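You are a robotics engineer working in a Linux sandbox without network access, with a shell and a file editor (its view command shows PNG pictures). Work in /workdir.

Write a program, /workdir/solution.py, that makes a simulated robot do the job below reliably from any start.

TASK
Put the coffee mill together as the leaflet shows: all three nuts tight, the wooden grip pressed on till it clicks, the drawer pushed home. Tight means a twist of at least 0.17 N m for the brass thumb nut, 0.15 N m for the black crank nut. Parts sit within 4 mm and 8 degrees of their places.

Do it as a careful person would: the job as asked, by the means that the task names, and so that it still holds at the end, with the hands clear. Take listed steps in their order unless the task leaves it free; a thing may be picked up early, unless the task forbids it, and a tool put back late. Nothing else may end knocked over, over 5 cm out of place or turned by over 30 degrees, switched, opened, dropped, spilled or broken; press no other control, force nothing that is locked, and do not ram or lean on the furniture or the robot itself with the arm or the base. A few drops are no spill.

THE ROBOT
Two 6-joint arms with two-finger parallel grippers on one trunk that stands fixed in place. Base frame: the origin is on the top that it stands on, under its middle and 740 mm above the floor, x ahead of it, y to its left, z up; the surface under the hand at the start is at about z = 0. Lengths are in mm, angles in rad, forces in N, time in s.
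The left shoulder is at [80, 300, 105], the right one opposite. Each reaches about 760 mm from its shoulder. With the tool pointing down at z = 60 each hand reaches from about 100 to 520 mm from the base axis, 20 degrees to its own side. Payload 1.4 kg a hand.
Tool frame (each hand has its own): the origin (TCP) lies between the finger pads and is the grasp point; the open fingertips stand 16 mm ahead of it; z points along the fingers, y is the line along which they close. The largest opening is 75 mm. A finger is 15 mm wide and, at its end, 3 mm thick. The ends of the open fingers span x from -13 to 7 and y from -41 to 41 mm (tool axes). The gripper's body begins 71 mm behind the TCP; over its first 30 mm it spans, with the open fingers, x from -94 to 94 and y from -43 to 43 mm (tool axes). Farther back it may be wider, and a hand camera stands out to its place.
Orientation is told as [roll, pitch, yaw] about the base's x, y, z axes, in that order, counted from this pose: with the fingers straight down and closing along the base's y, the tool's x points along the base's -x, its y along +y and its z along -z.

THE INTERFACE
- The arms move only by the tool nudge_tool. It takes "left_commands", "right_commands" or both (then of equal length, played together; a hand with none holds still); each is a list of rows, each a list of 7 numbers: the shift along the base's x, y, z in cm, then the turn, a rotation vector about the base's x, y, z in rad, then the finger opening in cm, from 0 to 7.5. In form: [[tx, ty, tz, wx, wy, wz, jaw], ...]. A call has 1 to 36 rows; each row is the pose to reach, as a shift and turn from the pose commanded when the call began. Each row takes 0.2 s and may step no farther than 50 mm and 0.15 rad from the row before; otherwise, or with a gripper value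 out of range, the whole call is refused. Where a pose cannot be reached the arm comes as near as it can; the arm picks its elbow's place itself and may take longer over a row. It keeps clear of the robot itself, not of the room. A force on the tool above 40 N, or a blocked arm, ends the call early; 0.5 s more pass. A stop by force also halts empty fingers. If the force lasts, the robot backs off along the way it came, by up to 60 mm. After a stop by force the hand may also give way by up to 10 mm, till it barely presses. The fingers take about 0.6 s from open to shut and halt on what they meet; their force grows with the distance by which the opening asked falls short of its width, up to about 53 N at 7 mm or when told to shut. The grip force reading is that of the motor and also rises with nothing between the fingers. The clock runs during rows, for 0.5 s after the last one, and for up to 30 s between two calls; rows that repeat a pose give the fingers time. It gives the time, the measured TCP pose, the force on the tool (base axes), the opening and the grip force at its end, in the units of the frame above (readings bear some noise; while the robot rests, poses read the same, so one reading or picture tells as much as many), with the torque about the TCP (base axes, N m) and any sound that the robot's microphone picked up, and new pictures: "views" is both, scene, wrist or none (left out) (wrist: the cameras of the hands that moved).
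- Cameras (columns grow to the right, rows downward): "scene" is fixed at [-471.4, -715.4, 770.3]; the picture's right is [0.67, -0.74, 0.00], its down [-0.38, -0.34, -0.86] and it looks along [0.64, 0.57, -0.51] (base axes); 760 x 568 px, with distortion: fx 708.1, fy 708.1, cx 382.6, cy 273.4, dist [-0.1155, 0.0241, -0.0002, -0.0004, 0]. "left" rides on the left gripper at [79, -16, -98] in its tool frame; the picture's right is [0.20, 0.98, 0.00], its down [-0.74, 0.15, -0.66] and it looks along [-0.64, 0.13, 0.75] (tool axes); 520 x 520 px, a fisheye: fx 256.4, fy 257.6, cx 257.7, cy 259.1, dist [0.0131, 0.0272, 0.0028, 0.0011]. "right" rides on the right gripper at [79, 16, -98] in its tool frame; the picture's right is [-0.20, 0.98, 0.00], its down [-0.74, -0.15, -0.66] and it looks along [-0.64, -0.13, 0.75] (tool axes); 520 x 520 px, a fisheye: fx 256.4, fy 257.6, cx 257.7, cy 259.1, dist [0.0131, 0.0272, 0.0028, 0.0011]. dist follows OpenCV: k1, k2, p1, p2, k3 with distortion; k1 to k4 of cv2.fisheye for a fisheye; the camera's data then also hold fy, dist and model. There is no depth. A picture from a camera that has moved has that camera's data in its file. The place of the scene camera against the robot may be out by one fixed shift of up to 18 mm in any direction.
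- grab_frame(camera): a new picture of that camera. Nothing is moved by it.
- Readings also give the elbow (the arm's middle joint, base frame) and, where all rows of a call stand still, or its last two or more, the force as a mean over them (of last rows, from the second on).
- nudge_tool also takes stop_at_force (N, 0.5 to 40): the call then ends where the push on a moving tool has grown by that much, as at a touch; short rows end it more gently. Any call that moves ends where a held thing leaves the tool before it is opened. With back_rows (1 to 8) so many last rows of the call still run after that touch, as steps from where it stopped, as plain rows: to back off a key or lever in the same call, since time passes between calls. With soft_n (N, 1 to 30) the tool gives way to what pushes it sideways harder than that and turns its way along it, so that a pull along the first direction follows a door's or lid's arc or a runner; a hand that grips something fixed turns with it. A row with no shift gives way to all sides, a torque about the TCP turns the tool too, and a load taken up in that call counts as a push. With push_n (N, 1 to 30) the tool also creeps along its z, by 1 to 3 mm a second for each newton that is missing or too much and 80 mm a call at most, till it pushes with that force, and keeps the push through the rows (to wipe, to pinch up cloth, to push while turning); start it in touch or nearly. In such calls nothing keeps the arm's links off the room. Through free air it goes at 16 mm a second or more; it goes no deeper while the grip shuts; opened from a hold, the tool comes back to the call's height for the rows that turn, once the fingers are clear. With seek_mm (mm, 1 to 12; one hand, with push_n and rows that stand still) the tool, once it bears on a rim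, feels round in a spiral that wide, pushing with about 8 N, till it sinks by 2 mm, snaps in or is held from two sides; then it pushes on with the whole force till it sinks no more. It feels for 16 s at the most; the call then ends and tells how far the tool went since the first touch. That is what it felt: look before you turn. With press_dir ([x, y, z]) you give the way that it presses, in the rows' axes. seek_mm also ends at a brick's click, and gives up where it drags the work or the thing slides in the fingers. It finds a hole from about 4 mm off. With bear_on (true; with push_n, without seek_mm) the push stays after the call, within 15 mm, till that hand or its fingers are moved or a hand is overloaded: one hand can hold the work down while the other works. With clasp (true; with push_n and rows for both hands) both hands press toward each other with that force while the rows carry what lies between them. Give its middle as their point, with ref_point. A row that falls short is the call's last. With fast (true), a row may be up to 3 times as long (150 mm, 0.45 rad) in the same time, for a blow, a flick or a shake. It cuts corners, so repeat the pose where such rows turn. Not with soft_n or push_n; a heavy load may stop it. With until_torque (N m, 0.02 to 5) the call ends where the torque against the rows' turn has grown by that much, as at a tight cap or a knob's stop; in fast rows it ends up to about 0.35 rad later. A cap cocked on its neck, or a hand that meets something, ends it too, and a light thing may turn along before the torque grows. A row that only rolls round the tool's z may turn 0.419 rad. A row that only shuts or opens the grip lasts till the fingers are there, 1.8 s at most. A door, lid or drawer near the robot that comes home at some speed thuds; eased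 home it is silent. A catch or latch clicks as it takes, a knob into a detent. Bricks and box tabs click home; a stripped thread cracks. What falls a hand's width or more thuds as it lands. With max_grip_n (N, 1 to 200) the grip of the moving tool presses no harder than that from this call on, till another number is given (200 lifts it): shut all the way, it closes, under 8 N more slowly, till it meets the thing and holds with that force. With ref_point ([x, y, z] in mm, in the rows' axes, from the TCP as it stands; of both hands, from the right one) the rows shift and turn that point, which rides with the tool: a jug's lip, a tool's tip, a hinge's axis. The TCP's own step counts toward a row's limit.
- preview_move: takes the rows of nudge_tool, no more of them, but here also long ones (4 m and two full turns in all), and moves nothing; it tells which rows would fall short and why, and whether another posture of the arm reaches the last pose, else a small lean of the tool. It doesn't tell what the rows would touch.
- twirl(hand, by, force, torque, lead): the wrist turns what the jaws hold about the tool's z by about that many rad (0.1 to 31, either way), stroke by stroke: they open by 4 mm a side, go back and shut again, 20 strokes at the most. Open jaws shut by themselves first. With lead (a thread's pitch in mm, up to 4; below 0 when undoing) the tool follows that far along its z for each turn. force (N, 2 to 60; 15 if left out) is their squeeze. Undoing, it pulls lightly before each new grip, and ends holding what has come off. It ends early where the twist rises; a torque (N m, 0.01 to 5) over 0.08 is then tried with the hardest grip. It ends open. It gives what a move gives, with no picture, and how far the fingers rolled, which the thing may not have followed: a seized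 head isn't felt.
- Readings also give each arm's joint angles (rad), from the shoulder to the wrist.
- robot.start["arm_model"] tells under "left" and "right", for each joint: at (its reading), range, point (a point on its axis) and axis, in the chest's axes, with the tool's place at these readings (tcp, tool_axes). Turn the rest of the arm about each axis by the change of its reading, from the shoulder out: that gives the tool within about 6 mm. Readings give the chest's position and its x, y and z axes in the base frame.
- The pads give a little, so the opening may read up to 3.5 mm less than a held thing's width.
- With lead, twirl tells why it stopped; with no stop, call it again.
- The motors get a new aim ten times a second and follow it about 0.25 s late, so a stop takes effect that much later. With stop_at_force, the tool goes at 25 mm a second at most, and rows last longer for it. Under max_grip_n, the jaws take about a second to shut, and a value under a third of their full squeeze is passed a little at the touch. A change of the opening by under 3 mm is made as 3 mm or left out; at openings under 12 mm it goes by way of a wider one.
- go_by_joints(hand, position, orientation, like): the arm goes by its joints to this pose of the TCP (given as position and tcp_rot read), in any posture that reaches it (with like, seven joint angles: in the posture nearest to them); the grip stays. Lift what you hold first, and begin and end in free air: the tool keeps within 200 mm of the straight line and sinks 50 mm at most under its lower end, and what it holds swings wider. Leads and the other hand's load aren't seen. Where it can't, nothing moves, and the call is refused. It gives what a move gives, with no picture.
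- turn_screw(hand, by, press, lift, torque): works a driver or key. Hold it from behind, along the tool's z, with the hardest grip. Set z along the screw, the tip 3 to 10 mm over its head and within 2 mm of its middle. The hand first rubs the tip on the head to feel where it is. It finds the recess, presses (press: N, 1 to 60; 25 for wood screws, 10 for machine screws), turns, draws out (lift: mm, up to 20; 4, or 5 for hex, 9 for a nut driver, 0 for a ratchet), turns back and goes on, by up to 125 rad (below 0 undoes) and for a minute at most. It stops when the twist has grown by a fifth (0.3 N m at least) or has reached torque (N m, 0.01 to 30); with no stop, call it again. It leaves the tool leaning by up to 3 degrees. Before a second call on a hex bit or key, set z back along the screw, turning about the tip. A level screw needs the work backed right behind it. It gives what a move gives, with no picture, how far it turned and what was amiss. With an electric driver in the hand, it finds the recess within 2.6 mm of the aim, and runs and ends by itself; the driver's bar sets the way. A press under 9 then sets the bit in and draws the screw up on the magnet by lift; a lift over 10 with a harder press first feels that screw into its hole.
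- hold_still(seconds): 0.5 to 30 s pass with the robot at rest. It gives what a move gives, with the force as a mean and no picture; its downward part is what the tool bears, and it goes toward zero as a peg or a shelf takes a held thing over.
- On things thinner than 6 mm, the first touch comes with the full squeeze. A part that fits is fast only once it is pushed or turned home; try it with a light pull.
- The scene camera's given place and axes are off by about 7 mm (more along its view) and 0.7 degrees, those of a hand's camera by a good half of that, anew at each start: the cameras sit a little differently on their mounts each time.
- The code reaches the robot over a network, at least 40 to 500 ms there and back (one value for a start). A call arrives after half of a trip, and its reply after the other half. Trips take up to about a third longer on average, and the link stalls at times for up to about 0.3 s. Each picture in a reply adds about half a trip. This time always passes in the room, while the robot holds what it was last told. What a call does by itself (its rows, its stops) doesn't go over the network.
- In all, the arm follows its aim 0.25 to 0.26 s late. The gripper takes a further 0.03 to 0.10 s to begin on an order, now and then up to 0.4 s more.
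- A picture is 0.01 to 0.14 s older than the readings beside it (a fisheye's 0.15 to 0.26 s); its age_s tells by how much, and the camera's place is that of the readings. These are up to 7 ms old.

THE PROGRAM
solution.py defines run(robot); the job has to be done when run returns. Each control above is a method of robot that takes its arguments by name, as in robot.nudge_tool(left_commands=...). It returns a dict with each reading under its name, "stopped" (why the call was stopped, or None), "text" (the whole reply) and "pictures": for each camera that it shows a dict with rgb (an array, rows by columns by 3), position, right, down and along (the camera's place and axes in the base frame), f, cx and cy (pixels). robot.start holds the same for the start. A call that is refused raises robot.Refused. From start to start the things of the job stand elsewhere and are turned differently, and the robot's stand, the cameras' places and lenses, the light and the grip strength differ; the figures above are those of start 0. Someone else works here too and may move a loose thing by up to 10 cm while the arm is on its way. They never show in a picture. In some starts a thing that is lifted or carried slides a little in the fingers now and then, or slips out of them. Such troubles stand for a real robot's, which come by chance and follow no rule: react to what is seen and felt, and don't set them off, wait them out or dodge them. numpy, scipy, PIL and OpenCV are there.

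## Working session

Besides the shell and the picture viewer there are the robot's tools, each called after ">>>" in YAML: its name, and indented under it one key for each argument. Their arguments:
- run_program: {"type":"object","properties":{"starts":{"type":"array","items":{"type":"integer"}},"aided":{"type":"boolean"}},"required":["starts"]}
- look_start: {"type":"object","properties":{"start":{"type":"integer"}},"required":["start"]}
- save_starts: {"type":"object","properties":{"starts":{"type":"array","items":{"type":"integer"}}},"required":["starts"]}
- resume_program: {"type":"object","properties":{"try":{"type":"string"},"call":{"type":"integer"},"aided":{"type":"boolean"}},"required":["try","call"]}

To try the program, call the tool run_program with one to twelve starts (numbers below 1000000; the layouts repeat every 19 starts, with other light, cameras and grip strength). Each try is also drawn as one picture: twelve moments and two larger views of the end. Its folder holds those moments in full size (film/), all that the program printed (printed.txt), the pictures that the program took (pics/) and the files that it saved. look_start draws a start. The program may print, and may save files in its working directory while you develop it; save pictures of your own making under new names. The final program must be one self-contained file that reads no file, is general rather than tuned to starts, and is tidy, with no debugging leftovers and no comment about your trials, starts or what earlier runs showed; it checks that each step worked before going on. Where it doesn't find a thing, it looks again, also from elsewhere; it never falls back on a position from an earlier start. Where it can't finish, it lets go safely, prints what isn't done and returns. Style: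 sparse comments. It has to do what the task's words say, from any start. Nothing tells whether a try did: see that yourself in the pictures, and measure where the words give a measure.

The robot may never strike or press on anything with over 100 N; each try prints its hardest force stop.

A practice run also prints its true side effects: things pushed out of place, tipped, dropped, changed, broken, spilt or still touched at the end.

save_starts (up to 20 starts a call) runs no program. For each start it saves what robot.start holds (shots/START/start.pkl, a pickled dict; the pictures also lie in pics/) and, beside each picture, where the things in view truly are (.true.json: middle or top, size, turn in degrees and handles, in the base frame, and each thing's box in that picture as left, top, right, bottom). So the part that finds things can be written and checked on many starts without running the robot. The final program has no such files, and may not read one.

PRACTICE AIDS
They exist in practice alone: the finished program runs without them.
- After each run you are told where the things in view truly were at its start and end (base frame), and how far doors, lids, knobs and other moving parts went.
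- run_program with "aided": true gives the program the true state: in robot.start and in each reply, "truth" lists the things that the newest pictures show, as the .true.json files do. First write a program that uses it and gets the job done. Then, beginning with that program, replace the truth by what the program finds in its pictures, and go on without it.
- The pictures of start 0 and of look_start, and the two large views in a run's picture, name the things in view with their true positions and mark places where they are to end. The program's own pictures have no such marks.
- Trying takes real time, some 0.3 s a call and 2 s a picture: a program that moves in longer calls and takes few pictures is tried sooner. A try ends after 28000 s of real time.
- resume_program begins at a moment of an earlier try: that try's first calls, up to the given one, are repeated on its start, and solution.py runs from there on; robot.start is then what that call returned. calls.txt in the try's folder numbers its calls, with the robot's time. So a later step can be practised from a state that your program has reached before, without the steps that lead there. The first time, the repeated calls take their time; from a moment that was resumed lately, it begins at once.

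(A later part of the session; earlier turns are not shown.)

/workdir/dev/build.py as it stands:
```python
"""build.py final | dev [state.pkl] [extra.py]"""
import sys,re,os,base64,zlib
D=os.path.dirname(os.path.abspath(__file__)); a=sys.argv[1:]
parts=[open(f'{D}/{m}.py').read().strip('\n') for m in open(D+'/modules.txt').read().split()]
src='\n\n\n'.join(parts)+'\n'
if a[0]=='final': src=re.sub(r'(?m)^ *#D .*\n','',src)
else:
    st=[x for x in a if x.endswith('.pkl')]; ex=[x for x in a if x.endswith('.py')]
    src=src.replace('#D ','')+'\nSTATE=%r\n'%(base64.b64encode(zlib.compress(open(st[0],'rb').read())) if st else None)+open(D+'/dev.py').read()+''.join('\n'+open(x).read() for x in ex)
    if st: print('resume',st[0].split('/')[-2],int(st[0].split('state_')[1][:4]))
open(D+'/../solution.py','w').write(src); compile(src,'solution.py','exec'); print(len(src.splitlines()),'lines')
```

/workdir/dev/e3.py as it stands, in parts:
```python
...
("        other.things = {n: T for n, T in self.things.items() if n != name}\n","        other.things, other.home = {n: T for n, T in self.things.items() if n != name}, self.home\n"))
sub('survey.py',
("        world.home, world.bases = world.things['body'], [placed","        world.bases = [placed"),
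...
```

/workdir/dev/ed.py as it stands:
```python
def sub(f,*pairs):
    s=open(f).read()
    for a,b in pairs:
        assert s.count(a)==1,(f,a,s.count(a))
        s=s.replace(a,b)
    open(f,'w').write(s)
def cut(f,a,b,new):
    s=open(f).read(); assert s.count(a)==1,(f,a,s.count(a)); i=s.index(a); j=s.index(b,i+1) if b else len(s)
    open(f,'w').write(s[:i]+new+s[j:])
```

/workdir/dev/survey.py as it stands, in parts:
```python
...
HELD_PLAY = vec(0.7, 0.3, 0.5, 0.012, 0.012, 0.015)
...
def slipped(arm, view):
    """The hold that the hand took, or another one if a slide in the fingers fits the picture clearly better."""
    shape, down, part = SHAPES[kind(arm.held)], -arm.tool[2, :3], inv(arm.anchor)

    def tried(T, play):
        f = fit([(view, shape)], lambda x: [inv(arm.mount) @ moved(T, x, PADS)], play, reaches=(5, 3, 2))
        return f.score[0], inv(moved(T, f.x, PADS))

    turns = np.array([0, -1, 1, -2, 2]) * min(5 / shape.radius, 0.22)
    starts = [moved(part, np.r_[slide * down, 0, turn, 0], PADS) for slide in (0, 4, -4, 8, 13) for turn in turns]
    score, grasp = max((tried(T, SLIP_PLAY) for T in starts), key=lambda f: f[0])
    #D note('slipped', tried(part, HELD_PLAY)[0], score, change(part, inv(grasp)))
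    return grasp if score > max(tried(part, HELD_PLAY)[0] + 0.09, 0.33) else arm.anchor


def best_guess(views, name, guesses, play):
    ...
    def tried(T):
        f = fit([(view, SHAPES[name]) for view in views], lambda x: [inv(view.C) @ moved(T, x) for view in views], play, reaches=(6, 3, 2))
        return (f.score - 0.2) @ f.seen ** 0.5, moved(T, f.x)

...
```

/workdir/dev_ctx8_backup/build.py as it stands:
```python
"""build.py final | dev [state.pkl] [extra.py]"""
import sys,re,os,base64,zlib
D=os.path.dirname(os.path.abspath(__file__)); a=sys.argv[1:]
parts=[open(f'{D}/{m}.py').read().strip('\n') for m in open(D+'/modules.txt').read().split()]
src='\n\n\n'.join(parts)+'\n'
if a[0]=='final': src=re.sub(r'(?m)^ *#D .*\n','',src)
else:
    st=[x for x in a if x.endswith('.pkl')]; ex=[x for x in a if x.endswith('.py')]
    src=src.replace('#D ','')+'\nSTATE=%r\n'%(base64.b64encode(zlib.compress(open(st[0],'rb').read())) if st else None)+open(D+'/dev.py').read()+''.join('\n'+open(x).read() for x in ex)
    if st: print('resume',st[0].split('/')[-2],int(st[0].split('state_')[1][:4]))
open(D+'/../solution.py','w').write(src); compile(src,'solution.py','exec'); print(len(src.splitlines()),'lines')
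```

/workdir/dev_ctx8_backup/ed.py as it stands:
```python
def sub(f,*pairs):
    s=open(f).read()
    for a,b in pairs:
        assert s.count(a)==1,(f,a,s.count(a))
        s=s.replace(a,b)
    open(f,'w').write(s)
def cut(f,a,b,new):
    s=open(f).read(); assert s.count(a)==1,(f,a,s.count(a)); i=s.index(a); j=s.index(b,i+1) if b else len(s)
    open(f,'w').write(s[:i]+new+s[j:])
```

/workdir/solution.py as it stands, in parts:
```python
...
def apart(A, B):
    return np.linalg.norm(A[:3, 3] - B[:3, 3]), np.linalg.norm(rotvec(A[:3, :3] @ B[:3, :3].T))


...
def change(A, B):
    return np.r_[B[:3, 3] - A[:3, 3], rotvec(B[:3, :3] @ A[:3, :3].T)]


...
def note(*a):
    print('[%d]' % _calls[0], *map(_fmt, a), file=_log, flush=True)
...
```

```bash
cd /workdir/dev; cat plan.py handle.py; ps aux | grep -E "t22|dry" | head; cat dry
```

```text
Grasp = namedtuple('Grasp', 'pose width cost tilt')
Plan = namedtuple('Plan', 'arm grasp pick place cost')

# Where a part is taken: the point between the pads, its width there, and the headings of the hand (degrees).
HOLDS = dict(
    ring=[((0, 0, 11), 43.4, [0])], spindle=[((0, 0, 68), 9.8, [0]), ((0, 0, 80), 9.8, [0])],
    hopper=[((0, 0, 47), 60.4, range(0, 180, 15))], nut=[((0, 0, 14), 24.3, [0])], bush=[((0, 0, 14), 23.9, [0])],
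    cover=[((0, 0, 10.5), 35.4, [0])], washer=[((0, 0, 1.4), 21.5, [0])], cap=[((0, 0, 15.3), 28, [0])],
    grip=[((0, 0, 24), 28.8, [0])], crank=[((0, 0, 8), 20, [0, 180]), ((0, 0, 10), 20, [0, 180])],
    drawer=[((0, 16, 26), 55.4, [90, 270]), ((0, -2.3, 36.5), 9.6, [0, 180])])
HOLDS_UPSIDE_DOWN = dict(
    HOLDS, nut=[((0, 0, 9.5), 24.3, [0])], bush=[((0, 0, 8.3), 23.9, [0])], cap=[((0, 0, 14.5), 28, [0])],
    ring=[((0, 0, 7), 43.4, [0])], cover=[((0, 0, 2), 60.8, [0])], hopper=[((0, 0, 10), 59.5, [0])])


@lru_cache(None)
def grasps(name, tilts=range(-50, 71, 10), depths=(4, 8, 11)):
    found, own = [], Obstacles(BULK[name])
    for tilt in tilts:
        for point, width, headings in (HOLDS_UPSIDE_DOWN if abs(tilt) > 110 else HOLDS)[name]:
            for heading in headings:
                R = hand_frame(np.radians(heading), np.radians(tilt))
                for depth in depths:
                    across = depth / 7 if abs(tilt) > 110 else np.clip(-1 + depth * tilt / 150, -1.5, 2)
                    G = pose(R, point - R @ vec(across, 0, depth))
                    if own.clearance(carry(G, hand_balls(opened(width)))) > -1:
                        found.append(Grasp(G, width, min(abs(tilt) / 40, 1.8) ** 2 + (depth / 11) ** 2, tilt))
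    return sorted(found, key=lambda g: g.cost)


def rough_grasps(name, start):
    """Holds across a part's middle from any side: good enough to lift it out of a tight place."""
    shape, found = SHAPES[name], []
    for yaw in np.arange(12) * np.pi / 6:
        for tilt in (0, 0.45, -0.45):
            R = start[:3, :3].T @ hand_frame(yaw, tilt)
            across = (shape.corners - shape.middle) @ R[:, 1]
            point = shape.middle + R[:, 1] * (across.max() + across.min()) / 2
            found += [Grasp(pose(R, point - depth * R[:, 2]), np.ptp(across), np.ptp(across) / 4, None) for depth in (8, 11)]
    return sorted((g for g in found if g.width < 62), key=lambda g: g.cost)


def opened(width, room=7):
    return min(width + min(2 * room, width), 75)


def strain(arm, T, gaps, obstacles, least=1.0):
    """A cost for having the hand at T, or None where it cannot be."""
    q = arm.solve(T)
    if margin(q) < 0.05 or any(np.abs(q - barred).max() < 0.13 for barred in arm.barred):
        return None
    balls = np.vstack([hand_balls(gap, arm.palm) for gap in gaps])
    clear = obstacles.clearance(carry(T, balls), least + 11)
    own = arm.body_clearance(q, balls, obstacles) if clear > least else 0
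    if own < 8:
        return None
    tight = 0.5 * np.exp((least - clear) / 2.5) + 2 * np.exp((8 - own) / 6) + np.exp((0.05 - margin(q)) / 0.08)
    return tight + 0.08 * q[5] ** 2 + 0.1 * q[4] ** 2


def total(costs):
    """The sum of costs that are worked out one by one; None as soon as one is."""
    result = 0
    for cost in costs:
        if cost is None:
            return None
        result += cost
    return result


def backed(T, by):
    return T @ pose(p=(0, 0, -by))


def turned(T, angle, centre):
    return moved(T, vec(0, 0, 0, 0, 0, angle), centre)


def cheapest(options, cost):
    rated = [(c, k) for k, c in enumerate(map(cost, options)) if c is not None]
    return (min(rated)[0], options[min(rated)[1]]) if rated else (None, None)


def spun(name, T, G, step=10):
    """T @ G for all turns about its z that leave the part as it is."""
    return [T @ pose(rz(turn)) @ G for turn in np.radians(np.arange(0, 360, LOOKS[name][2] or step))]


def pick_cost(arm, T, width, obstacles):
    if T[2, 2] > -0.55 or abs(T[2, 1]) > 0.25:
        return None
    gap, far = opened(width), np.linalg.norm(T[:2, 3] - shoulder(arm.side)[:2])
    stages = [(T, [gap, width], 1.0), (backed(T, 18), [gap], 2), (backed(T, 40), [gap], 4), (shifted(T, 45 * UP), [width], 3)]
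    cost = total(strain(arm, U, gaps, obstacles, least) for U, gaps, least in stages)
    return cost and cost + 20 * T[2, 1] ** 2 + (max(far - 380, 0) / 130) ** 2


def best_pick(arm, name, start, grasp, obstacles):
    if start is None:
        return 0, None
    return cheapest(spun(name, start, grasp.pose), lambda T: pick_cost(arm, T, grasp.width, obstacles))


def place_cost(arm, T, width, obstacles, way):
    """`way` leads from the part's seat out into free air."""
    gap = opened(width, 4)
    stages = [(T, [width, gap], 0.6), (shifted(T, way), [width], 3), (shifted(T, way / 2), [width], 1.5),
              (shifted(T, 30 * UP), [gap], 1.5)]
    return total(strain(arm, U, gaps, obstacles, least) for U, gaps, least in stages)


def span(arm, T, centre, width, obstacles, limit=-3.4):
    """How far toward the limit the hand can turn from T about the upright through a point."""
    angles = np.linspace(0, limit, int(abs(limit) / 0.2) + 2)
    for angle, further in zip(angles, angles[1:]):
        if strain(arm, turned(T, further, centre), [width, opened(width)], obstacles, 2) is None:
            return abs(angle)
    return abs(limit)


def plan_carry(arms, name, start, choices, ends, cost, obstacles):
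    """The cheapest way to take a part from its start (None: from anywhere) to one of ends(grasp), or None."""
    best = None
    for grasp in choices:
        for arm in arms:
            if best and grasp.cost > best.cost - 0.6:
                return best
            pick, at = best_pick(arm, name, start, grasp, obstacles)
            if pick is None or best and grasp.cost + pick > best.cost - 0.3:
                continue
            place, to = cheapest(ends(grasp), lambda T: cost(arm, T, grasp))
            if place is not None and (best is None or grasp.cost + pick + place < best.cost):
                best = Plan(arm, grasp, at, to, grasp.cost + pick + place)
    return best


def plan_strokes(arms, name, seat, obstacles):
    """The hold on a nut from which the hand can turn it farthest clockwise: a plan whose cost is that angle."""
    best = Plan(None, None, None, None, 0)
    for grasp in grasps(name, range(10, 50, 5), (8,)):
        for arm in arms:
            poses = spun(name, seat, grasp.pose)
            free = [total(strain(arm, shifted(T, UP * up), [grasp.width, opened(grasp.width)], obstacles, 2) for up in (0, 7))
                    is not None for T in poses]
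            for k, T in enumerate(poses):
                steps = next((n for n in range(19) if not free[k - n]), 19) - 1
                if np.radians(10 * steps) > best.cost * 1.1 and place_cost(arm, T, opened(grasp.width), obstacles, 35 * UP):
                    best = Plan(arm, grasp, None, T, np.radians(10 * steps))
    return best


def set_on(name, T, grasp, spot):
    """The hand's pose T, shifted so that the held part stands on the spot."""
    part = T @ inv(grasp)
    return shifted(T, spot - [*apply(part, SHAPES[name].middle)[:2], apply(part, SHAPES[name].corners)[:, 2].min()])


def look_poses(arm, point, obstacles, far=165.0, tilts=(0, 15, 30, 45), angles=(8, 24)):
    """Joint readings from which the hand's camera sees a point clear of the fingers, easiest first."""
    found = []
    outward = np.arctan2(*(point - shoulder(arm.side))[1::-1])
    for reach in (far, far + 40, far + 90):
        for tilt in tilts:
            for swing in (0, -30, 30, -60, 60, -95, 95):
                for angle in angles:
                    R = hand_frame(outward + np.radians(swing), np.radians(tilt))
                    T = pose(R, point - R @ (arm.mount[:3, 3] + reach * ry(-np.radians(angle))[:, 2]))
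                    cost, eye = strain(arm, T, [75], obstacles, 14), apply(T, arm.mount[:3, 3])
                    if cost is not None:
                        hidden = obstacles.distances(np.linspace(point + unit(eye - point) * 25, eye, 16)).min() < 6
                        found.append((cost + (reach - far) / 60 + (tilt + angle - tilts[1] - angles[0]) ** 2 / 2500 + 3 * hidden, arm.solve(T), eye))
    return sorted(found, key=lambda f: f[0])
SIDE_TILT = dict(cap=96)
TOUCH = np.zeros(3)


class Handler(Lookout):
    """Takes things up, stands them up and passes them from one hand to the other by way of the table."""

    def go(self, arm, T, **free):
        arm.travel(arm.solve(T), self.airspace(arm), look=True)
        return self.observe(arm, search=bool(arm.held), **free)

    def go_to_mill(self, arm, T, **free):
        score = self.go(arm, T, boards=False, **free).score['body']
        #D note('at mill', score)
        if score is not None and score < 0.15:
            raise Trouble('the mill is no longer where it was seen')

    def pick(self, name, plan):
        arm, world, width, sort = self.use(plan.arm), self.world, plan.grasp.width, kind(name)
        was = world.things[name]
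        leeway = {name: world.leeway(sort, was) * 0.5}
        world.perched.discard(name)
        arm.jaw = min(width + 36, 75)
        if (self.go(arm, backed(plan.pick, 40), **leeway).score[name] or 0) < 0.27:
            raise Trouble(f'the {LABELS[sort]} is no longer where it was seen')
        T = shifted(plan.pick, middle(name, world.things[name]) - middle(name, was))
        if LOOKS[sort][2]:
            T = world.grounded(name, world.things[name]) @ inv(was) @ plan.pick
        T = shifted(T, 0.7 * UP)
        arm.jaw = opened(width)
        arm.line(backed(T, 18))
        if arm.slide(T, 4, stop_at_force=14) and apart(arm.tool, T)[0] > 5:
            raise Trouble(f'the fingers met something on their way to the {LABELS[sort]}')
        arm.settle(T, 2.0, 2)
        arm.set_jaw(0, 60, look=True)
        #D note('gripped', name, arm.gap, width, change(T, arm.tool))
        if not (width - 4.5 if plan.grasp.tilt is not None else 2) < arm.gap < width + 2.5:
            raise Trouble(f'the {LABELS[sort]} was missed')
        self.observe(arm, **leeway)
        part = min(spun(sort, world.things.pop(name), np.eye(4), 2), key=lambda U: apart(U @ plan.grasp.pose, arm.tool)[1])
        grasp = inv(part) @ arm.tool
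        arm.hold(name, grasp @ pose(p=(0, apply(inv(grasp), plan.grasp.pose[:3, 3])[1], 0)))
        #D note('in hand', change(inv(plan.grasp.pose), inv(arm.grasp)), apply(inv(arm.tool) @ part, plan.grasp.pose[:3, 3])[1])
        arm.line(shifted(arm.tool, UP * max(45, self.way_out(arm))), 8)
        return arm

    def way_out(self, arm):
        """How far the held part has to rise to be off the spindle or a stud."""
        sort, (x, y, z) = kind(arm.held), apply(inv(self.world.things['body']), arm.part[:3, 3])
        on_axis = sort in ('spindle', 'hopper', 'bush', 'cover', 'crank') and np.hypot(x, y) < 15
        return SEATS[sort].height + SEATS[sort].way + 14 - z if on_axis else 0

    def put_down(self, arm, T, spot):
        name = arm.held
        self.go(arm, shifted(T, 45 * UP))
        T = set_on(kind(name), T, arm.grasp, spot)
        arm.line(shifted(T, 8 * UP), 8)
        arm.slide(shifted(T, -0.7 * UP), 2, push=TOUCH, stop_at_force=13)
        #D note('put down', name, change(T, arm.tool), np.degrees(tilt_of(arm.part)))
        if arm.tool[2, 3] > T[2, 3] + 9:
            raise Trouble(f'something lies where the {LABELS[kind(name)]} was to be put down')
        self.world.set_down(name, arm.part)
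        arm.release(5)
        arm.line(shifted(arm.tool, 45 * UP), 8)

    def spots(self, name, near):
        """Level, open places on the boards and between them, the best first."""
        world, radius = self.world, min(SHAPES[kind(name)].radius, 40)
        grid = columns((150, world.boards[0][1, 3] - 90), (430, world.boards[1][1, 3] + 90), 15).reshape(-1, 3)
        grid[:, 2] = world.support(grid)
        around = grid[:, None] + (radius + 14) * np.array([rz(a)[:, 0] for a in np.arange(8) * np.pi / 4])
        grid = grid[np.ptp(world.support(around), axis=1) == 0]
        room = Obstacles(self.scene(name)).distances(grid + 12 * UP, slice(3, None)).min(0) - radius
        tall = Obstacles(world.bulk(name)).distances(grid + 70 * UP).min(0)
        cost = np.linalg.norm(grid - near, axis=1) / 200 + (55 / np.maximum(room, 1)) ** 2 + (90 / np.maximum(tall, 1)) ** 2
        found = []
        for k in np.argsort(cost):
            if room[k] > 18 and all(np.linalg.norm(grid[k] - spot) > 55 for spot in found):
                found.append(grid[k])
        return found[:14]

    def has_room(self, name, T):
        """Whether a part can lie at T, on level ground and clear of other things."""
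        balls = carry(T, load_balls(kind(name)))
        return np.ptp(self.world.support(balls[:, :3])) == 0 and Obstacles(self.scene(name)[3:]).clearance(balls) > 14

    def plan_shift(self, name, start, rest, spot, ending):
        """A carry that leaves the part on the spot, resting at a tilt (degrees), handy for the next hand if it can."""
        sort, obstacles = kind(name), Obstacles(self.scene(name))
        righting = [(arm, grasp) for arm in self.arms for grasp in grasps(sort, (-50, 50), (11,))]

        def ends(grasp):
            level = grasp.tilt - np.sign(grasp.tilt) * rest
            tilts = {np.sign(level) * max(abs(level) - lean, 0) for lean in ((0, 7, 14) if abs(level) > 30 else (0,))}
            return [set_on(sort, pose(hand_frame(yaw, np.radians(tilt))), grasp.pose, spot)
                    for tilt in tilts if -52 < tilt < 56 for yaw in np.arange(18) * np.pi / 9]

        def cost(arm, T, grasp):
            place, part = place_cost(arm, T, grasp.width, obstacles, 45 * UP), T @ inv(grasp.pose)
            if place and (LOOKS[sort][2] or rest > 30):
                following = [ending[:2]] if LOOKS[sort][2] else righting
                place = self.has_room(name, part) and place + min(best_pick(a, sort, part, g, obstacles)[0] or 8 for a, g in following)
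            return place + ((np.degrees(tilt_of(part)) - rest) / 12) ** 2 if place else None

        choices = grasps(sort, range(-40, 51, 10) if LOOKS[sort][2] else range(-175, 180, 5), (8, 11))
        return plan_carry(self.arms, sort, start, choices, ends, cost, obstacles)

    def plan_lift_out(self, name, start, spot):
        sort, obstacles = kind(name), Obstacles(self.scene(name))

        def ends(grasp):
            return [set_on(sort, pose(rz(yaw)) @ start @ grasp.pose, grasp.pose, spot) for yaw in np.arange(12) * np.pi / 6]

        def cost(arm, T, grasp):
            return place_cost(arm, T, grasp.width, obstacles, 45 * UP) if self.has_room(name, T @ inv(grasp.pose)) else None

        return plan_carry(self.arms, sort, start, rough_grasps(sort, start), ends, cost, obstacles)

    def shift(self, name, ending):
        """Carries a part one stage nearer to standing where the ending's hand can take it."""
        sort, start, obstacles = kind(name), self.world.things[name], Obstacles(self.scene(name))
        tilt, here = np.degrees(tilt_of(start)), middle(name, start)
        spots = self.spots(name, here)
        open_ground = [spot for spot in self.spots(name, vec(330, here[1] / 2, 0)) if np.linalg.norm(spot - here) > 35]

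        def handy(spot):
            stands = [flat(*spot[:2], yaw, spot[2]) for yaw in np.radians(np.arange(0, LOOKS[sort][2] or 1, 45))]
            return any(best_pick(ending.arm, sort, T, ending.grasp, obstacles)[0] for T in stands)

        def plans():
            if tilt < 125:
                yield from ((self.plan_shift(name, start, 0, spot, ending), spot) for spot in spots if handy(spot))
            if 30 < tilt < 125:
                yield from ((self.plan_shift(name, start, 0, spot, ending), spot) for spot in spots + open_ground[:4] if not handy(spot))
            for rest in [SIDE_TILT.get(sort, 90), tilt] if tilt > 125 else [tilt]:
                found = [(self.plan_shift(name, start, rest, spot, ending), spot) for spot in open_ground[:5]]
                yield from sorted((f for f in found if f[0]), key=lambda f: f[0].cost)
            yield from ((self.plan_lift_out(name, start, spot), spot) for spot in open_ground[:4])

        for plan, spot in plans():
            if plan:
                #D note('shift', name, tilt, '->', plan.arm.side, spot, plan.grasp.tilt, plan.cost, np.degrees(np.arccos(-plan.pick[2, 2])), np.degrees(np.arccos(-plan.place[2, 2])), np.degrees(tilt_of(plan.place @ inv(plan.grasp.pose))))
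                return self.put_down(self.pick(name, plan), plan.place, spot)
        raise Trouble(f'the {LABELS[sort]} lies where it cannot be taken')

    def fetch(self, name, planner):
        """Takes a part up as planner(start) plans, once it lies so that there is such a plan."""
        for _ in range(7):
            plan = planner(self.locate(name))
            if plan:
                #D note('plan', name, plan.arm.side, plan.cost, np.degrees(np.arccos(-plan.pick[2, 2])), np.degrees(np.arccos(-plan.place[2, 2])), plan.grasp.pose[:3, 3])
                self.pick(name, plan)
                return plan
            ending = planner(None)
            if ending is None:
                raise Trouble(f'no hand can bring the {LABELS[kind(name)]} to its place')
            self.shift(name, ending)
        raise Trouble(f'the {LABELS[kind(name)]} could not be stood up')

    def lay_aside(self, arm):
        """Puts down whatever the hand holds."""
        name, tilt = arm.held, np.degrees(tilt_of(pose(arm.grasp[:3, :3] @ DOWN)))
        sort, obstacles = kind(name), Obstacles(self.scene())
        self.use(arm)
        for spot in (spot + drop * UP for drop in (0, 3, 7) for spot in self.spots(name, arm.tool[:3, 3] * [1, 1, 0])):
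            upright = [set_on(sort, pose(rz(yaw)) @ arm.grasp, arm.grasp, spot) for yaw in np.arange(18) * np.pi / 9]
            plain = [set_on(sort, pose(hand_frame(yaw, lean)), arm.grasp, spot) for yaw in np.arange(18) * np.pi / 9 for lean in (0.2, 0.6)]
            for ends in (upright, plain)[:1 + (tilt > 35)]:
                ends = [T for T in ends if self.has_room(name, T @ inv(arm.grasp))]
                _, T = cheapest(ends, lambda T: place_cost(arm, T, arm.gap, obstacles, 45 * UP))
                if T is not None:
                    return self.put_down(arm, T, spot)
        raise Trouble(f'there is no place to put the {LABELS[sort]} down')
agent    26219  0.0  0.1   5260  4180 ?        S    07:32   0:00 /bin/bash ./dry
agent    26221  0.0  0.0   5260  2032 ?        S    07:32   0:00 /bin/bash ./dry
agent    26353  0.0  0.0   4320  2672 ?        S    07:35   0:00 grep -E t22|dry
#!/bin/bash
(./py t22.py "$@" 0 2 4 6 8 10 12 14 16 18 > /tmp/a.txt 2>&1 & ./py t22.py "$@" 1 3 5 7 9 11 13 15 17 > /tmp/b.txt 2>&1; wait); cat /tmp/a.txt /tmp/b.txt | sort -s -n -k1,1 | awk '{k=$2; $2=""; a[k]=a[k] " |" $0} END{for(k in a) print k ":" a[k]}' | sed 's/ tilt//g; s/  */ /g; s/ [0-9]s / /g; s/|[0-9]* [lr] [0-5]\.[0-9] [0-4]\?[0-9]\/[0-4]\?[0-9] \([0-9]*s \)\?//g'
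```

```bash
cd /workdir/dev; sed -n 284,342p job.py; cat parts.py | sed -n 1,140p | cut -c1-200; cat dev.py
```

```text
    def find_crank(self):
        """Looks which way the crank points."""
        world, centre, views = self.world, self.seat('crank')[:3, 3], []
        near = self.nearest(centre)
        for arm in (near, self.other(near), near):
            views.append(self.look_at(arm, centre + 10 * UP, views, far=200).view)
            world.turn_crank(0)
            crank = world.things['crank']
            guesses = [turned(crank, angle, centre) for angle in np.arange(0, 2 * np.pi, 0.1)]
            merit, T = best_guess(views[-1:], 'crank', guesses, [0.7, 0.7, 0.7, 0.04, 0.04, 0.06])
            if merit > 1.2:
                return world.turn_crank(heading_of(T @ inv(crank)))
        raise Trouble('the crank was not seen on the spindle')

    def fork(self, arm, crank, obstacles):
        """The best pose for open fingers on both sides of the crank's end."""
        def cost(option):
            T, price = option
            return total([price, *(strain(arm, backed(T, by), [30], obstacles, 1.5) for by in (0, 45))])

        frames = [(hand_frame(np.pi + yaw, tilt), 3 * yaw ** 2 + 3 * (tilt - 1.2) ** 2)
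                  for yaw in (0, -0.3, 0.3, -0.55, 0.55) for tilt in (0.7, 0.95, 1.2, 1.45)]
        _, best = cheapest([(backed(crank @ pose(R, (CRANK_ARM, 0, 11)), 2), price) for R, price in frames], cost)
        return best and best[0]

    def plan_cap(self):
        plans = []
        for arm in self.arms:
            T = self.fork(arm, self.world.things['crank'], Obstacles(self.scene()))
            if T is not None:
                obstacles = Obstacles(self.scene('cap') + arm.bulk(arm.solve(T), 30))
                plans.append((plan_strokes([self.other(arm)], 'cap', self.seat('cap'), obstacles), arm, T))
        return max((p for p in plans if p[0].cost > 1.3), key=lambda p: p[0].cost, default=None)

    def screw_on_cap(self):
        world = self.world
        if not self.is_on('cap', 2.5):
            self.start_nut('cap')
        self.find_crank()
        found = self.plan_cap()
        if found is None:
            self.turn_crank(self.far_side())
            found = self.plan_cap()
        if found is None:
            raise Trouble('no hand can hold the crank while the other turns its nut')
        plan, helper, T = found
        fork = inv(world.things['crank']) @ T
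        self.use(helper).jaw = 56
        self.go_to_mill(helper, backed(T, 45))
        helper.line(backed(world.things['crank'] @ fork, 25), look=True)
        self.observe(helper, False)
        helper.line(world.things['crank'] @ fork, 4)
        helper.set_jaw(0, 10)
        #D note('fork', helper.gap)
        if helper.gap < 4:
            raise Trouble("the fingers missed the crank's end")
        helper.set_jaw(helper.gap + 4)
        self.tighten('cap', 0.28, plan)
        self.park(plan.arm)
def loft(*sections):
    corners = [[(x, y, z) for x in (far, near) for y in (inner, outer)] for z, far, near, inner, outer in sections]
    return Shape(*(Hull(a + b) for a, b in zip(corners, corners[1:])))


def stepped(bore, neck, step, radius, height):
    return Shape(Lathe([(bore, 0), (neck, 0), (neck, step), (radius, step), (radius, height), (bore, height)]))


FINGER = loft((13.5, -2.05, 7.87, -0.59, 2.27), (10.8, -7.0, 6.96, -0.43, 3.37), (-11.85, -29.2, 6.96, 0.89, 7.38),
              (-54.1, -66.1, 6.96, 3.36, 24.9), (-62.0, -74.1, 6.96, 3.82, 24.9))
STUDS = [vec(47, 47, 0), vec(-47, -47, 0)]
TOP = 83.9
BOARD = 8.0

SHAPES = dict(
    board=Shape(box(-120, 120, -100, 100, 0, BOARD)),
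    leaflet=Shape(Hull([(x, y + d, z) for x in (-210, 210) for y, z in ((-96.5, 0), (37, 265)) for d in (0, 3)]),
                  box(-210, 210, -95, 96.5, 0, 2)),
    dish=Shape(Lathe([(0, 0), (18, 0), (26, 20), (23.5, 20), (17, 4), (0, 4)]),
               Lathe([(17.5 * np.sin(a), 22 - 17.5 * np.cos(a)) for a in np.linspace(0, np.pi, 13)])),
    body=Shape(
        box(-66.7, 66.7, -66.7, 66.7, 0, 11.9), box(-57.2, -29.2, -57.2, 57.2, 11, 73.4),
        box(29.2, 57.2, -57.2, 57.2, 11, 73.4), box(-56, 56, -56.6, 56.6, 50.6, 73.4), box(-56, 56, 49, 56.6, 11, 72),
        box(-64.9, 64.9, -64.9, 64.9, 72.4, TOP), tube(23.1, 25.7, TOP, 87.6), tube(15.2, 15.25, TOP, TOP + 0.05),
        *(tube(0, 2.85, TOP - 1, 96, s) for s in STUDS)),
    ring=Shape(Lathe([(14.6, 0), (21.7, 0), (21.7, 16), (18.3, 16)])),
    spindle=Shape(
        Lathe([(0, 0), (3, 0), (3, 13.8), (5, 13.8), (13.2, 23), (13.2, 24), (5.4, 42.2), (4.9, 42.2), (4.9, 88.3), (0, 88.3)]),
        box(-3.25, 3.25, -3.25, 3.25, 87.3, 98.5), tube(0, 2.9, 97.5, 110.2)),
    cup=Shape(tube(14.8, 17.9, BOARD, 33)),
    hopper=Shape(
        Lathe([(26.8, 0), (29.75, 0), (29.75, 16.8), (24.15, 21.7), (29.2, 34.8), (30.4, 52.1), (27.65, 52.1),
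               (26.7, 34.8), (18.3, 21.7), (26.8, 15.8)]), tube(8.35, 11.8, 46, 50.1),
        *(s for g in (-1, 1) for s in (box(g * 28, g * 60.5, -8.8, 8.8, 0.6, 4.7), box(g * 11, g * 28.6, -2.8, 2.8, 46, 49.3),
                                       tube(3.6, 10.9, 0.6, 4.7, (g * 66.5, 0, 0))))),
    nut=stepped(3.1, 7.15, 7.1, 12.2, 18.5),
    bush=stepped(5.1, 7.95, 8.65, 11.95, 16.5),
    cover=Shape(Lathe([(12.8, 0), (30.4, 0), (30.4, 3.25), (17.7, 3.25), (17.7, 12.6), (12.8, 12.6)])),
    crank=Shape(
        box(-10, -3.25, -10, 10, 0, 12.2), box(3.25, 10, -10, 10, 0, 12.2), box(-10, 10, -10, -3.25, 0, 12.2),
        box(-10, 10, 3.25, 10, 0, 12.2), box(9, 81, -5.7, 5.7, 4.5, 9), tube(0, 8.9, 4.1, 11, (85.2, 0, 0)),
        tube(0, 3.95, 10, 28.2, (85.2, 0, 0))),
    washer=Shape(tube(4.2, 10.75, 0, 2.8)),
    cap=Shape(Lathe([(0, 12), (3.1, 12), (3.1, 0), (7.8, 0), (7.8, 10.8), (14, 10.8), (14, 19.9), (12.6, 21.6),
                     (9.3, 23.1), (0, 23.6)])),
    grip=Shape(Lathe([(0, 18), (4.4, 18), (4.4, 0), (8.75, 0), (9.6, 6.5), (13.2, 17), (14.4, 24.5), (13.6, 29.5),
                      (11.3, 33), (7.5, 35.2), (0, 35.8)])),
    drawer=Shape(
        box(-27.7, -24.4, -1, 95.5, 0.5, 36.8), box(24.4, 27.7, -1, 95.5, 0.5, 36.8), box(-27.7, 27.7, 92.2, 95.5, 0.5, 36.8),
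        box(-27.7, 27.7, -1, 2.5, 0.5, 36.8), box(-27.7, 27.7, -1, 95.5, 0.5, 3.8), box(-37.7, 37.7, -7.1, 0, 0, 45.75),
        Lathe([(0, 0), (3, 0), (3, 11.7), (8.75, 11.7), (8.75, 19.5), (0, 19.5)], (0, -7.1, 22.5), rx(np.pi / 2))))


def block(x0, x1, y0, y1, z0, z1):
    return pose(p=((x0 + x1) / 2, (y0 + y1) / 2, (z0 + z1) / 2)), vec(x1 - x0, y1 - y0, z1 - z0) / 2, -1


def post(radius, z0, z1, x=0, y=0, bore=None):
    wall = radius if bore is None else (radius - bore) / 2
    return pose(p=(x, y, (z0 + z1) / 2)), vec(wall, 1e3, (z1 - z0) / 2), radius - wall


BULK = dict(
    board=[block(-120, 120, -100, 100, 0, BOARD)],
    leaflet=[(pose(rx(-0.467), (0, -27, 132)), vec(212, 5, 150), -1), block(-210, 210, -97, 97, 0, 3)],
    dish=[post(27, 0, 21), post(18, 0, 40)],
    pegs=[post(5, 0, 20, -85, 55), block(45, 55, 47, 73, 0, 13), block(80, 90, -16, 16, 0, 16)],
    body=[block(-67.5, 67.5, -67.5, 67.5, 0, 12), block(-58, 58, -58, 58, 0, TOP), block(-65, 65, -65, 65, 72, TOP),
          post(26, TOP, 88), *(post(3, TOP, 97, *s[:2]) for s in STUDS)],
    ring=[post(22, 0, 16)], spindle=[post(13.5, 0, 35), post(5, 0, 88), post(4, 0, 111)], cup=[post(18, 0, 33)],
    hopper=[post(30.5, 0, 49.5), post(30.5, 40, 52, bore=27.5), block(-77.5, 77.5, -10, 10, 0, 5)],
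    nut=[post(7.5, 0, 8), post(12.5, 7, 19)], bush=[post(8, 0, 9), post(12, 8.5, 17)],
    cover=[post(30.5, 0, 3.5), post(18, 0, 13)],
    crank=[block(-10, 10, -10, 10, 0, 12), block(0, 85, -6, 6, 4, 9), post(9, 4, 11, 85), post(4, 4, 29, 85)],
    washer=[post(11, 0, 3)], cap=[post(8, 0, 11), post(14, 11, 24)], grip=[post(10, 0, 10), post(14.5, 10, 36)],
    drawer=[block(-28, -24, 0, 96, 0, 37), block(24, 28, 0, 96, 0, 37), block(-28, 28, 20, 96, 0, 37), block(-28, 28, 0, 96, 0, 4),
            block(-38, 38, -7, 0, 0, 46), block(-3, 3, -19, 0, 19, 25.5), block(-9, 9, -26.6, -18.8, 13, 31.3)])

# Each part's seat on the mill: its height; and above that, where the part is clear of the mill,
# where it has to be lined up, and where it is let go.
Seat = namedtuple('Seat', 'height way gates short')
SEATS = dict(
    ring=Seat(83.9, 4, [4], 0), spindle=Seat(62, 38, [9], 0), hopper=Seat(83.5, 89, [44, 23, 12], 0), nut=Seat(88.7, 8, [8.3], 5.8),
    bush=Seat(125.8, 47, [47, 25, 9.5], 3), cover=Seat(135.6, 37, [6.5], 0), crank=Seat(150.3, 22, [22], 10),
    washer=Seat(162.5, 10, [10], 4.5), cap=Seat(165.2, 8, [7.8], 5.2), grip=Seat(11, 17, [17], 8), drawer=Seat(12, 93, [93], 40))
CRANK_ARM = 85.2

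LABELS = dict(ring='ring burr', spindle='spindle', hopper='hopper', nut='thumb nut', bush='bush', cover='cover', crank='crank',
              washer='washer', cap='crank nut', grip='wooden grip', drawer='drawer', body='mill', dish='dish')


def kind(name):
    return name.rstrip('12')


@lru_cache(None)
def load_balls(name):
    """Small balls along a carried thing's edges."""
    shape = SHAPES[name]
    P = np.vstack([shape.corners, shape.all_edges(vec(0, 0, 900), 6)[0]])
    P = P[np.unique(np.rint(P / (6 + shape.radius / 8)), axis=0, return_index=True)[1]]
    return np.c_[P, np.full(len(P), 1.5)]


def placed(bulk, T):
    return [(T @ U, half, round_) for U, half, round_ in bulk]


class Obstacles:
    """Blocks, posts and tubes, with the clearance that they leave to a set of balls."""

    def __init__(self, items):
        self.items = list(items)
        frames = np.array([inv(U) for U, _, _ in self.items])
        self.R, self.t = frames[:, :3, :3], frames[:, :3, 3]
        self.half = np.array([h for _, h, _ in self.items])
        self.round = np.array([r for _, _, r in self.items])

    def distances(self, P, pick=slice(None)):
        L = np.abs(P @ self.R[pick].transpose(0, 2, 1) + self.t[pick, None])
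        radius = self.round[pick]
        k = radius >= 0
        L[k, :, 0] = np.abs(np.hypot(L[k, :, 0], L[k, :, 1]) - radius[k, None])
        L -= self.half[pick, None]
        return np.linalg.norm(np.maximum(L, 0), axis=2) + np.minimum(L.max(2), 0)

    def clearance(self, balls, enough=40.0):
        low, high = balls[:, :3].min(0), balls[:, :3].max(0)
        reach = np.linalg.norm(high - low) / 2 + balls[:, 3].max() + enough
        near = self.distances(((low + high) / 2)[None])[:, 0] < reach
        return (self.distances(balls[:, :3], near) - balls[:, 3]).min(initial=enough)
import pickle, base64, time, traceback, zlib
np.set_printoptions(precision=2, suppress=True, linewidth=200)
_calls = [0]; _shown = [0]; _log = open('log.txt', 'w'); _truth = {}
def _fmt(a):
    if isinstance(a, list): return '[' + ' '.join(map(_fmt, a)) + ']'
    if isinstance(a, (float, np.floating)): return '%.2f' % a
    if isinstance(a, tuple): return '(' + ' '.join(map(_fmt, a)) + ')'
    if isinstance(a, np.ndarray) and a.shape == (6,) and a.dtype == float and np.abs(a[3:]).max() < 3.2: return '%s%s' % (a[:3], np.degrees(a[3:]).round(1))
    return str(a)
def note(*a):
    print('[%d]' % _calls[0], *map(_fmt, a), file=_log, flush=True)
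_USUAL = {'stopped', 'pictures', 'truth', 'text', 'clock', 'chest position', 'chest axes'} | {a + '_' + b for a in ('left', 'right') for b in ('position', 'tcp_rot', 'contact_force', 'torque', 'finger_gap', 'gripper_force', 'joint angles', 'elbow')}
class Spy:
    def __init__(s, robot): s.robot, s.start, s.Refused = robot, robot.start, robot.Refused; s.f = open('trace.txt', 'w')
    def __getattr__(s, name):
        def call(**kw):
            _calls[0] += 1
            r = getattr(s.robot, name)(**kw)
            side = kw.get('hand') or ('left' if 'left_commands' in kw else 'right')
            rows = kw.get(side + '_commands')
            print(_calls[0], name, side, rows and (len(rows), np.round(rows[-1], 2).tolist()), {k: v for k, v in kw.items() if 'commands' not in k},
                  *(r.get(side + '_' + k) for k in ('position', 'contact_force', 'torque', 'finger_gap')), r.get('stopped'),
                  {k: v for k, v in r.items() if k not in _USUAL and 'mean' not in k and 'joints allow' not in k}, file=s.f, flush=True)
            s.last = r
            return r
        return call
def show(view, things, tag, centre=None, half=None, size=480):
    Ts = [(SHAPES[kind(n)], inv(view.C) @ T) for n, T in things.items()]
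    name = list(things)[-1]
    if centre is None: centre, half = middle(name, things[name]), SHAPES[kind(name)].radius + 22
    c = view.pixels(centre); k = -size / 2 / (half * view.lens.f[0] / np.linalg.norm(centre - view.C[:3, 3]))
    A = np.array([[k, 0, size / 2 - k * c[0]], [0, k, size / 2 - k * c[1]]])
    im = cv2.warpAffine(view.rgb[..., ::-1].astype(np.uint8), A, (size, size), flags=cv2.INTER_CUBIC)
    for s, T in Ts:
        l = view.outline(s, T, Ts)
        for (u, v), kd in zip(l.uv @ A[:, :2].T + A[:, 2], l.kind):
            if 0 <= u < size - 1 and 0 <= v < size - 1: im[int(v):int(v) + 2, int(u):int(u) + 2] = (255, 0, 255) if kd == 2 else (255, 255, 0)
    cv2.imwrite('o%04d_%s_%s.png' % (_calls[0], tag, name), im)
    pickle.dump((view.arm.side, view.q, view.gap, view.C, view.arm.mount, things, view.arm.held), open('o%04d_%s.pkl' % (_calls[0], tag), 'wb'))
def _strip(d, *no): return {k: v for k, v in d.items() if k not in no}
def checkpoint(job, tag):
    state = (_calls[0], _strip(vars(job), 'robot', 'readings', 'arms', 'world'), [_strip(vars(a), 'robot', 'readings') for a in job.arms], job.world and vars(job.world), _strip(job.readings, 'pictures'))
    open('state_%04d_%s.pkl' % (_calls[0], tag), 'wb').write(pickle.dumps(state)); note('---- checkpoint', tag); pickle.dump(_moves, open('moves.pkl', 'wb'))
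_job = []; _troubles = []; _moves = []
def resumed(job):
    _job.append(job)
    job.robot = Spy(job.robot)
    for a in job.arms: a.robot = job.robot
    if STATE:
        _calls[0], own, arms, world, _ = pickle.loads(zlib.decompress(base64.b64decode(STATE)))
        vars(job).update(own); job.world = World(world['boards']); vars(job.world).update(world)
        for a, d in zip(job.arms, arms): vars(a).update(_strip(d, 'palm', 'reply'))
    return job
_run = run
def run(robot):
    try: _run(robot); print(_calls[0], 'calls;', _troubles); checkpoint(_job[0], 'end')
    except Exception:
        note(traceback.format_exc()); checkpoint(_job[0], 'crash'); print(''.join(traceback.format_exc().splitlines(True)[-6:]))
def truth(job, word):
    return [(t['centre'], t['foot_top_z'], t['yaw'], t['tilt'], {k: v for k, v in t.items() if k not in ('name', 'centre', 'foot_top_z', 'yaw', 'tilt', 'size', 'box')}) for t in job.robot.last.get('truth', []) if word in t['name']]

TRUE = dict(ring='ring burr', spindle='burr spindle', hopper='copper hopper', nut='thumb', bush='bush', cover='cover', crank='mill crank', washer='washer', cap='black crank', grip='grip', drawer='drawer')
```

```bash
cd /workdir/dev; cat > e5.py <<'E'
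from ed import *
sub('survey.py', ("""    #D note('slipped', tried(part, HELD_PLAY)[0], score, change(part, inv(grasp)))
    return grasp if score > max(tried(part, HELD_PLAY)[0] + 0.09, 0.33) else arm.anchor
""", """    #D note('slipped', tried(part, HELD_PLAY)[0], score, change(part, inv(grasp)))
    far, angle = apart(grasp, arm.anchor)
    return grasp if score > max(tried(part, HELD_PLAY)[0] + 0.07 + 0.005 * far + 0.23 * angle, 0.4) else arm.anchor
"""))
E
./py e5.py; python build.py dev; python -c "import ast;ast.parse(open('/workdir/solution.py').read())"; cat /tmp/a.txt /tmp/b.txt | cut -c1-150 | tail -30
```

```text
2716 lines
6 ring l 1.9 tilt 9/10 1s
6 spindle l 0.8 tilt 20/19 1s
6 hopper l 1.4 tilt 30/29 1s
1 ring l 5.0 tilt 10/10 2s
1 spindle l 1.5 tilt 10/10 2s
1 hopper l 1.5 tilt 30/29 1s
1 nut1 l>90(104)@[300 309] l>0(14)@[405 399] l 3.2 tilt 10/10 42s
1 nut2 l 3.7 tilt 20/19 15s
1 bush l 4.8 tilt 30/29 7s
1 cover l 1.8 tilt 20/19 3s
1 crank l 4.3 tilt 12/19 2s
1 washer r 3.9 tilt 39/40 2s
1 cap r>96(96)@[195 -80] l>0(7)@[195 -80] l 4.5 tilt 29/29 58s
1 grip r 2.6 tilt 28/50 0s
1 drawer l>0(0)@[390 429] l 0.6 tilt 0/0 1s
3 ring l 2.1 tilt 9/10 1s
3 spindle l 0.9 tilt 9/10 1s
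3 hopper l 0.9 tilt 20/19 0s
3 nut1 l 3.7 tilt 7/10 7s
3 nut2 l 4.3 tilt 20/19 9s
3 bush r 4.8 tilt 39/40 6s
3 cover l 2.1 tilt 19/19 2s
3 crank r 8.1 tilt 40/40 1s
3 washer r 2.9 tilt 30/29 1s
3 cap r 5.3 tilt 40/40 3s
3 grip r 2.3 tilt 26/29 0s
3 drawer l 3.1 tilt 2/10 0s
5 ring l 2.0 tilt 10/10 1s
5 spindle l 0.6 tilt 20/19 1s
5 hopper l 1.1 tilt 30/29 1s
```

>>> run_program:
  starts: [38,39,40,41,42,43,44,45]
  aided: true

```text
start 38: the simulator could not run this start; take another

start 39: the program ran to its end; ended at 3032 s after 802 calls; force stops 0; side effects: none; picture: runs/040_start39/film.png
truly, at the start (base frame, mm): coffee mill body middle [248.0, 120.0, 49.0], turned -74.0 degrees; ring burr middle [156.0, 269.0, 16.0], turned 81.0 degrees; burr spindle middle [180.0, 345.0, 64.0], turned -90.0 degrees; copper hopper middle [292.0, 315.0, 34.0], turned -90.0 degrees; spindle bush middle [316.0, -40.0, 17.0], turned -104.0 degrees; hopper cover middle [227.0, -60.0, 15.0], turned -90.0 degrees; mill crank middle [111.0, -136.0, 18.0], turned -167.0 degrees; brass washer middle [230.0, -195.0, 18.0], turned -90.0 degrees; grounds drawer middle [204.0, 422.0, 31.0], turned -90.0 degrees; brass thumb nut middle [157.0, -54.0, 18.0], turned -154.0 degrees; brass thumb nut middle [82.0, 10.0, 10.0], turned 150.0 degrees; black crank nut middle [357.0, -138.0, 14.0], turned -85.0 degrees; wooden crank grip middle [151.0, -195.0, 21.0], turned 70.0 degrees; table football ball middle [324.0, -304.0, 22.0], turned 105.0 degrees; small ball dish middle [324.0, -304.0, 10.0], turned -75.0 degrees; burr board middle [230.0, 350.0, 17.0], turned -90.0 degrees
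truly, at the end (base frame, mm): coffee mill body middle [248.0, 120.0, 49.0], turned -74.0 degrees; burr spindle middle [248.0, 120.0, 118.0], turned -167.0 degrees; copper hopper middle [247.0, 120.0, 110.0], turned 150.0 degrees; hopper cover middle [247.0, 120.0, 143.0], turned -67.0 degrees; mill crank middle [261.0, 79.0, 164.0], turned -72.0 degrees; brass washer middle [248.0, 119.0, 163.0], turned 116.0 degrees; grounds drawer middle [225.0, 115.0, 35.0], turned -74.0 degrees; brass thumb nut middle [190.0, 153.0, 98.0], turned -99.0 degrees; brass thumb nut middle [306.0, 88.0, 98.0], turned 8.0 degrees; black crank nut middle [248.0, 119.0, 177.0], turned -95.0 degrees; wooden crank grip middle [274.0, 38.0, 178.0], turned -119.0 degrees; red-striped towel middle [296.0, 571.0, 19.0], its own corners [[392.0, 648.0, 2.0], [323.0, 563.0, 1.0], [232.0, 493.0, 1.0], [249.0, 680.0, 1.0]], 24% lying open; burr board middle [230.0, 350.0, 17.0], turned -90.0 degrees; table football ball middle [324.0, -304.0, 22.0], turned 105.0 degrees; small ball dish middle [324.0, -304.0, 10.0], turned -75.0 degrees
802 calls; ['27 the right arm was stopped on its way: out of reach', '37 the ring burr slipped out of the fingers', '375 the bush does not go down', '519 the crank nut slipped out of the fingers', '569 the right arm was stopped on its way: out of reach']

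start 40: the program ran to its end; ended at 458 s after 111 calls; force stops 0; side effects: none; picture: runs/040_start40/film.png
truly, at the start (base frame, mm): coffee mill body middle [260.0, 120.0, 49.0], turned -90.0 degrees; ring burr middle [225.0, 231.0, 16.0], turned -121.0 degrees; burr spindle middle [230.0, 345.0, 64.0], turned -90.0 degrees; copper hopper middle [342.0, 315.0, 34.0], turned -90.0 degrees; spindle bush middle [311.0, -122.0, 17.0], turned -16.0 degrees; hopper cover middle [241.0, -66.0, 15.0], turned 171.0 degrees; mill crank middle [382.0, -185.0, 20.0], turned 72.0 degrees; brass washer middle [280.0, -195.0, 18.0], turned -90.0 degrees; grounds drawer middle [254.0, 422.0, 31.0], turned -90.0 degrees; brass thumb nut middle [250.0, -144.0, 18.0], turned 82.0 degrees; black crank nut middle [229.0, 20.0, 12.0], turned 105.0 degrees; wooden crank grip middle [354.0, -58.0, 21.0], turned -172.0 degrees; table football ball middle [281.0, -305.0, 22.0], turned 79.0 degrees; small ball dish middle [281.0, -305.0, 10.0], turned -101.0 degrees; burr board middle [280.0, 350.0, 17.0], turned -90.0 degrees; coffee mill leaflet middle [549.0, 139.0, 133.0], turned -84.0 degrees
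truly, at the end (base frame, mm): coffee mill body middle [260.0, 120.0, 49.0], turned -90.0 degrees; burr spindle middle [260.0, 120.0, 118.0], turned -161.0 degrees; copper hopper middle [259.0, 120.0, 110.0], turned -46.0 degrees; spindle bush middle [311.0, -122.0, 17.0], turned -16.0 degrees; hopper cover middle [241.0, -66.0, 15.0], turned 171.0 degrees; mill crank middle [382.0, -185.0, 20.0], turned 72.0 degrees; brass washer middle [280.0, -195.0, 18.0], turned -90.0 degrees; grounds drawer middle [254.0, 422.0, 31.0], turned -90.0 degrees; brass thumb nut middle [250.0, -144.0, 18.0], turned 82.0 degrees; black crank nut middle [229.0, 20.0, 12.0], turned 105.0 degrees; wooden crank grip middle [354.0, -58.0, 21.0], turned -172.0 degrees; red-striped towel middle [346.0, 571.0, 20.0], its own corners [[441.0, 648.0, 2.0], [374.0, 563.0, 1.0], [283.0, 493.0, 1.0], [299.0, 680.0, 1.0]], 24% lying open; burr board middle [280.0, 350.0, 17.0], turned -90.0 degrees; table football ball middle [281.0, -305.0, 22.0], turned 79.0 degrees; small ball dish middle [281.0, -305.0, 10.0], turned -101.0 degrees
Stopped because the thumb nut is no longer where it was seen. Not done: first thumb nut, second thumb nut, bush, cover, crank, washer, crank nut, wooden grip, pointing the crank, drawer
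111 calls; ['84 the thumb nut is no longer where it was seen', '89 the thumb nut is no longer where it was seen', '94 the thumb nut is no longer where it was seen', '99 the thumb nut is no longer where it was seen', '104 the thumb nut is no longer where it was seen', '109 the thumb nut is no longer where it was seen']

start 41: the simulator could not run this start; take another

start 42: the simulator could not run this start; take another

start 43: the simulator could not run this start; take another

start 44: the simulator could not run this start; take another

start 45: the simulator could not run this start; take another
```

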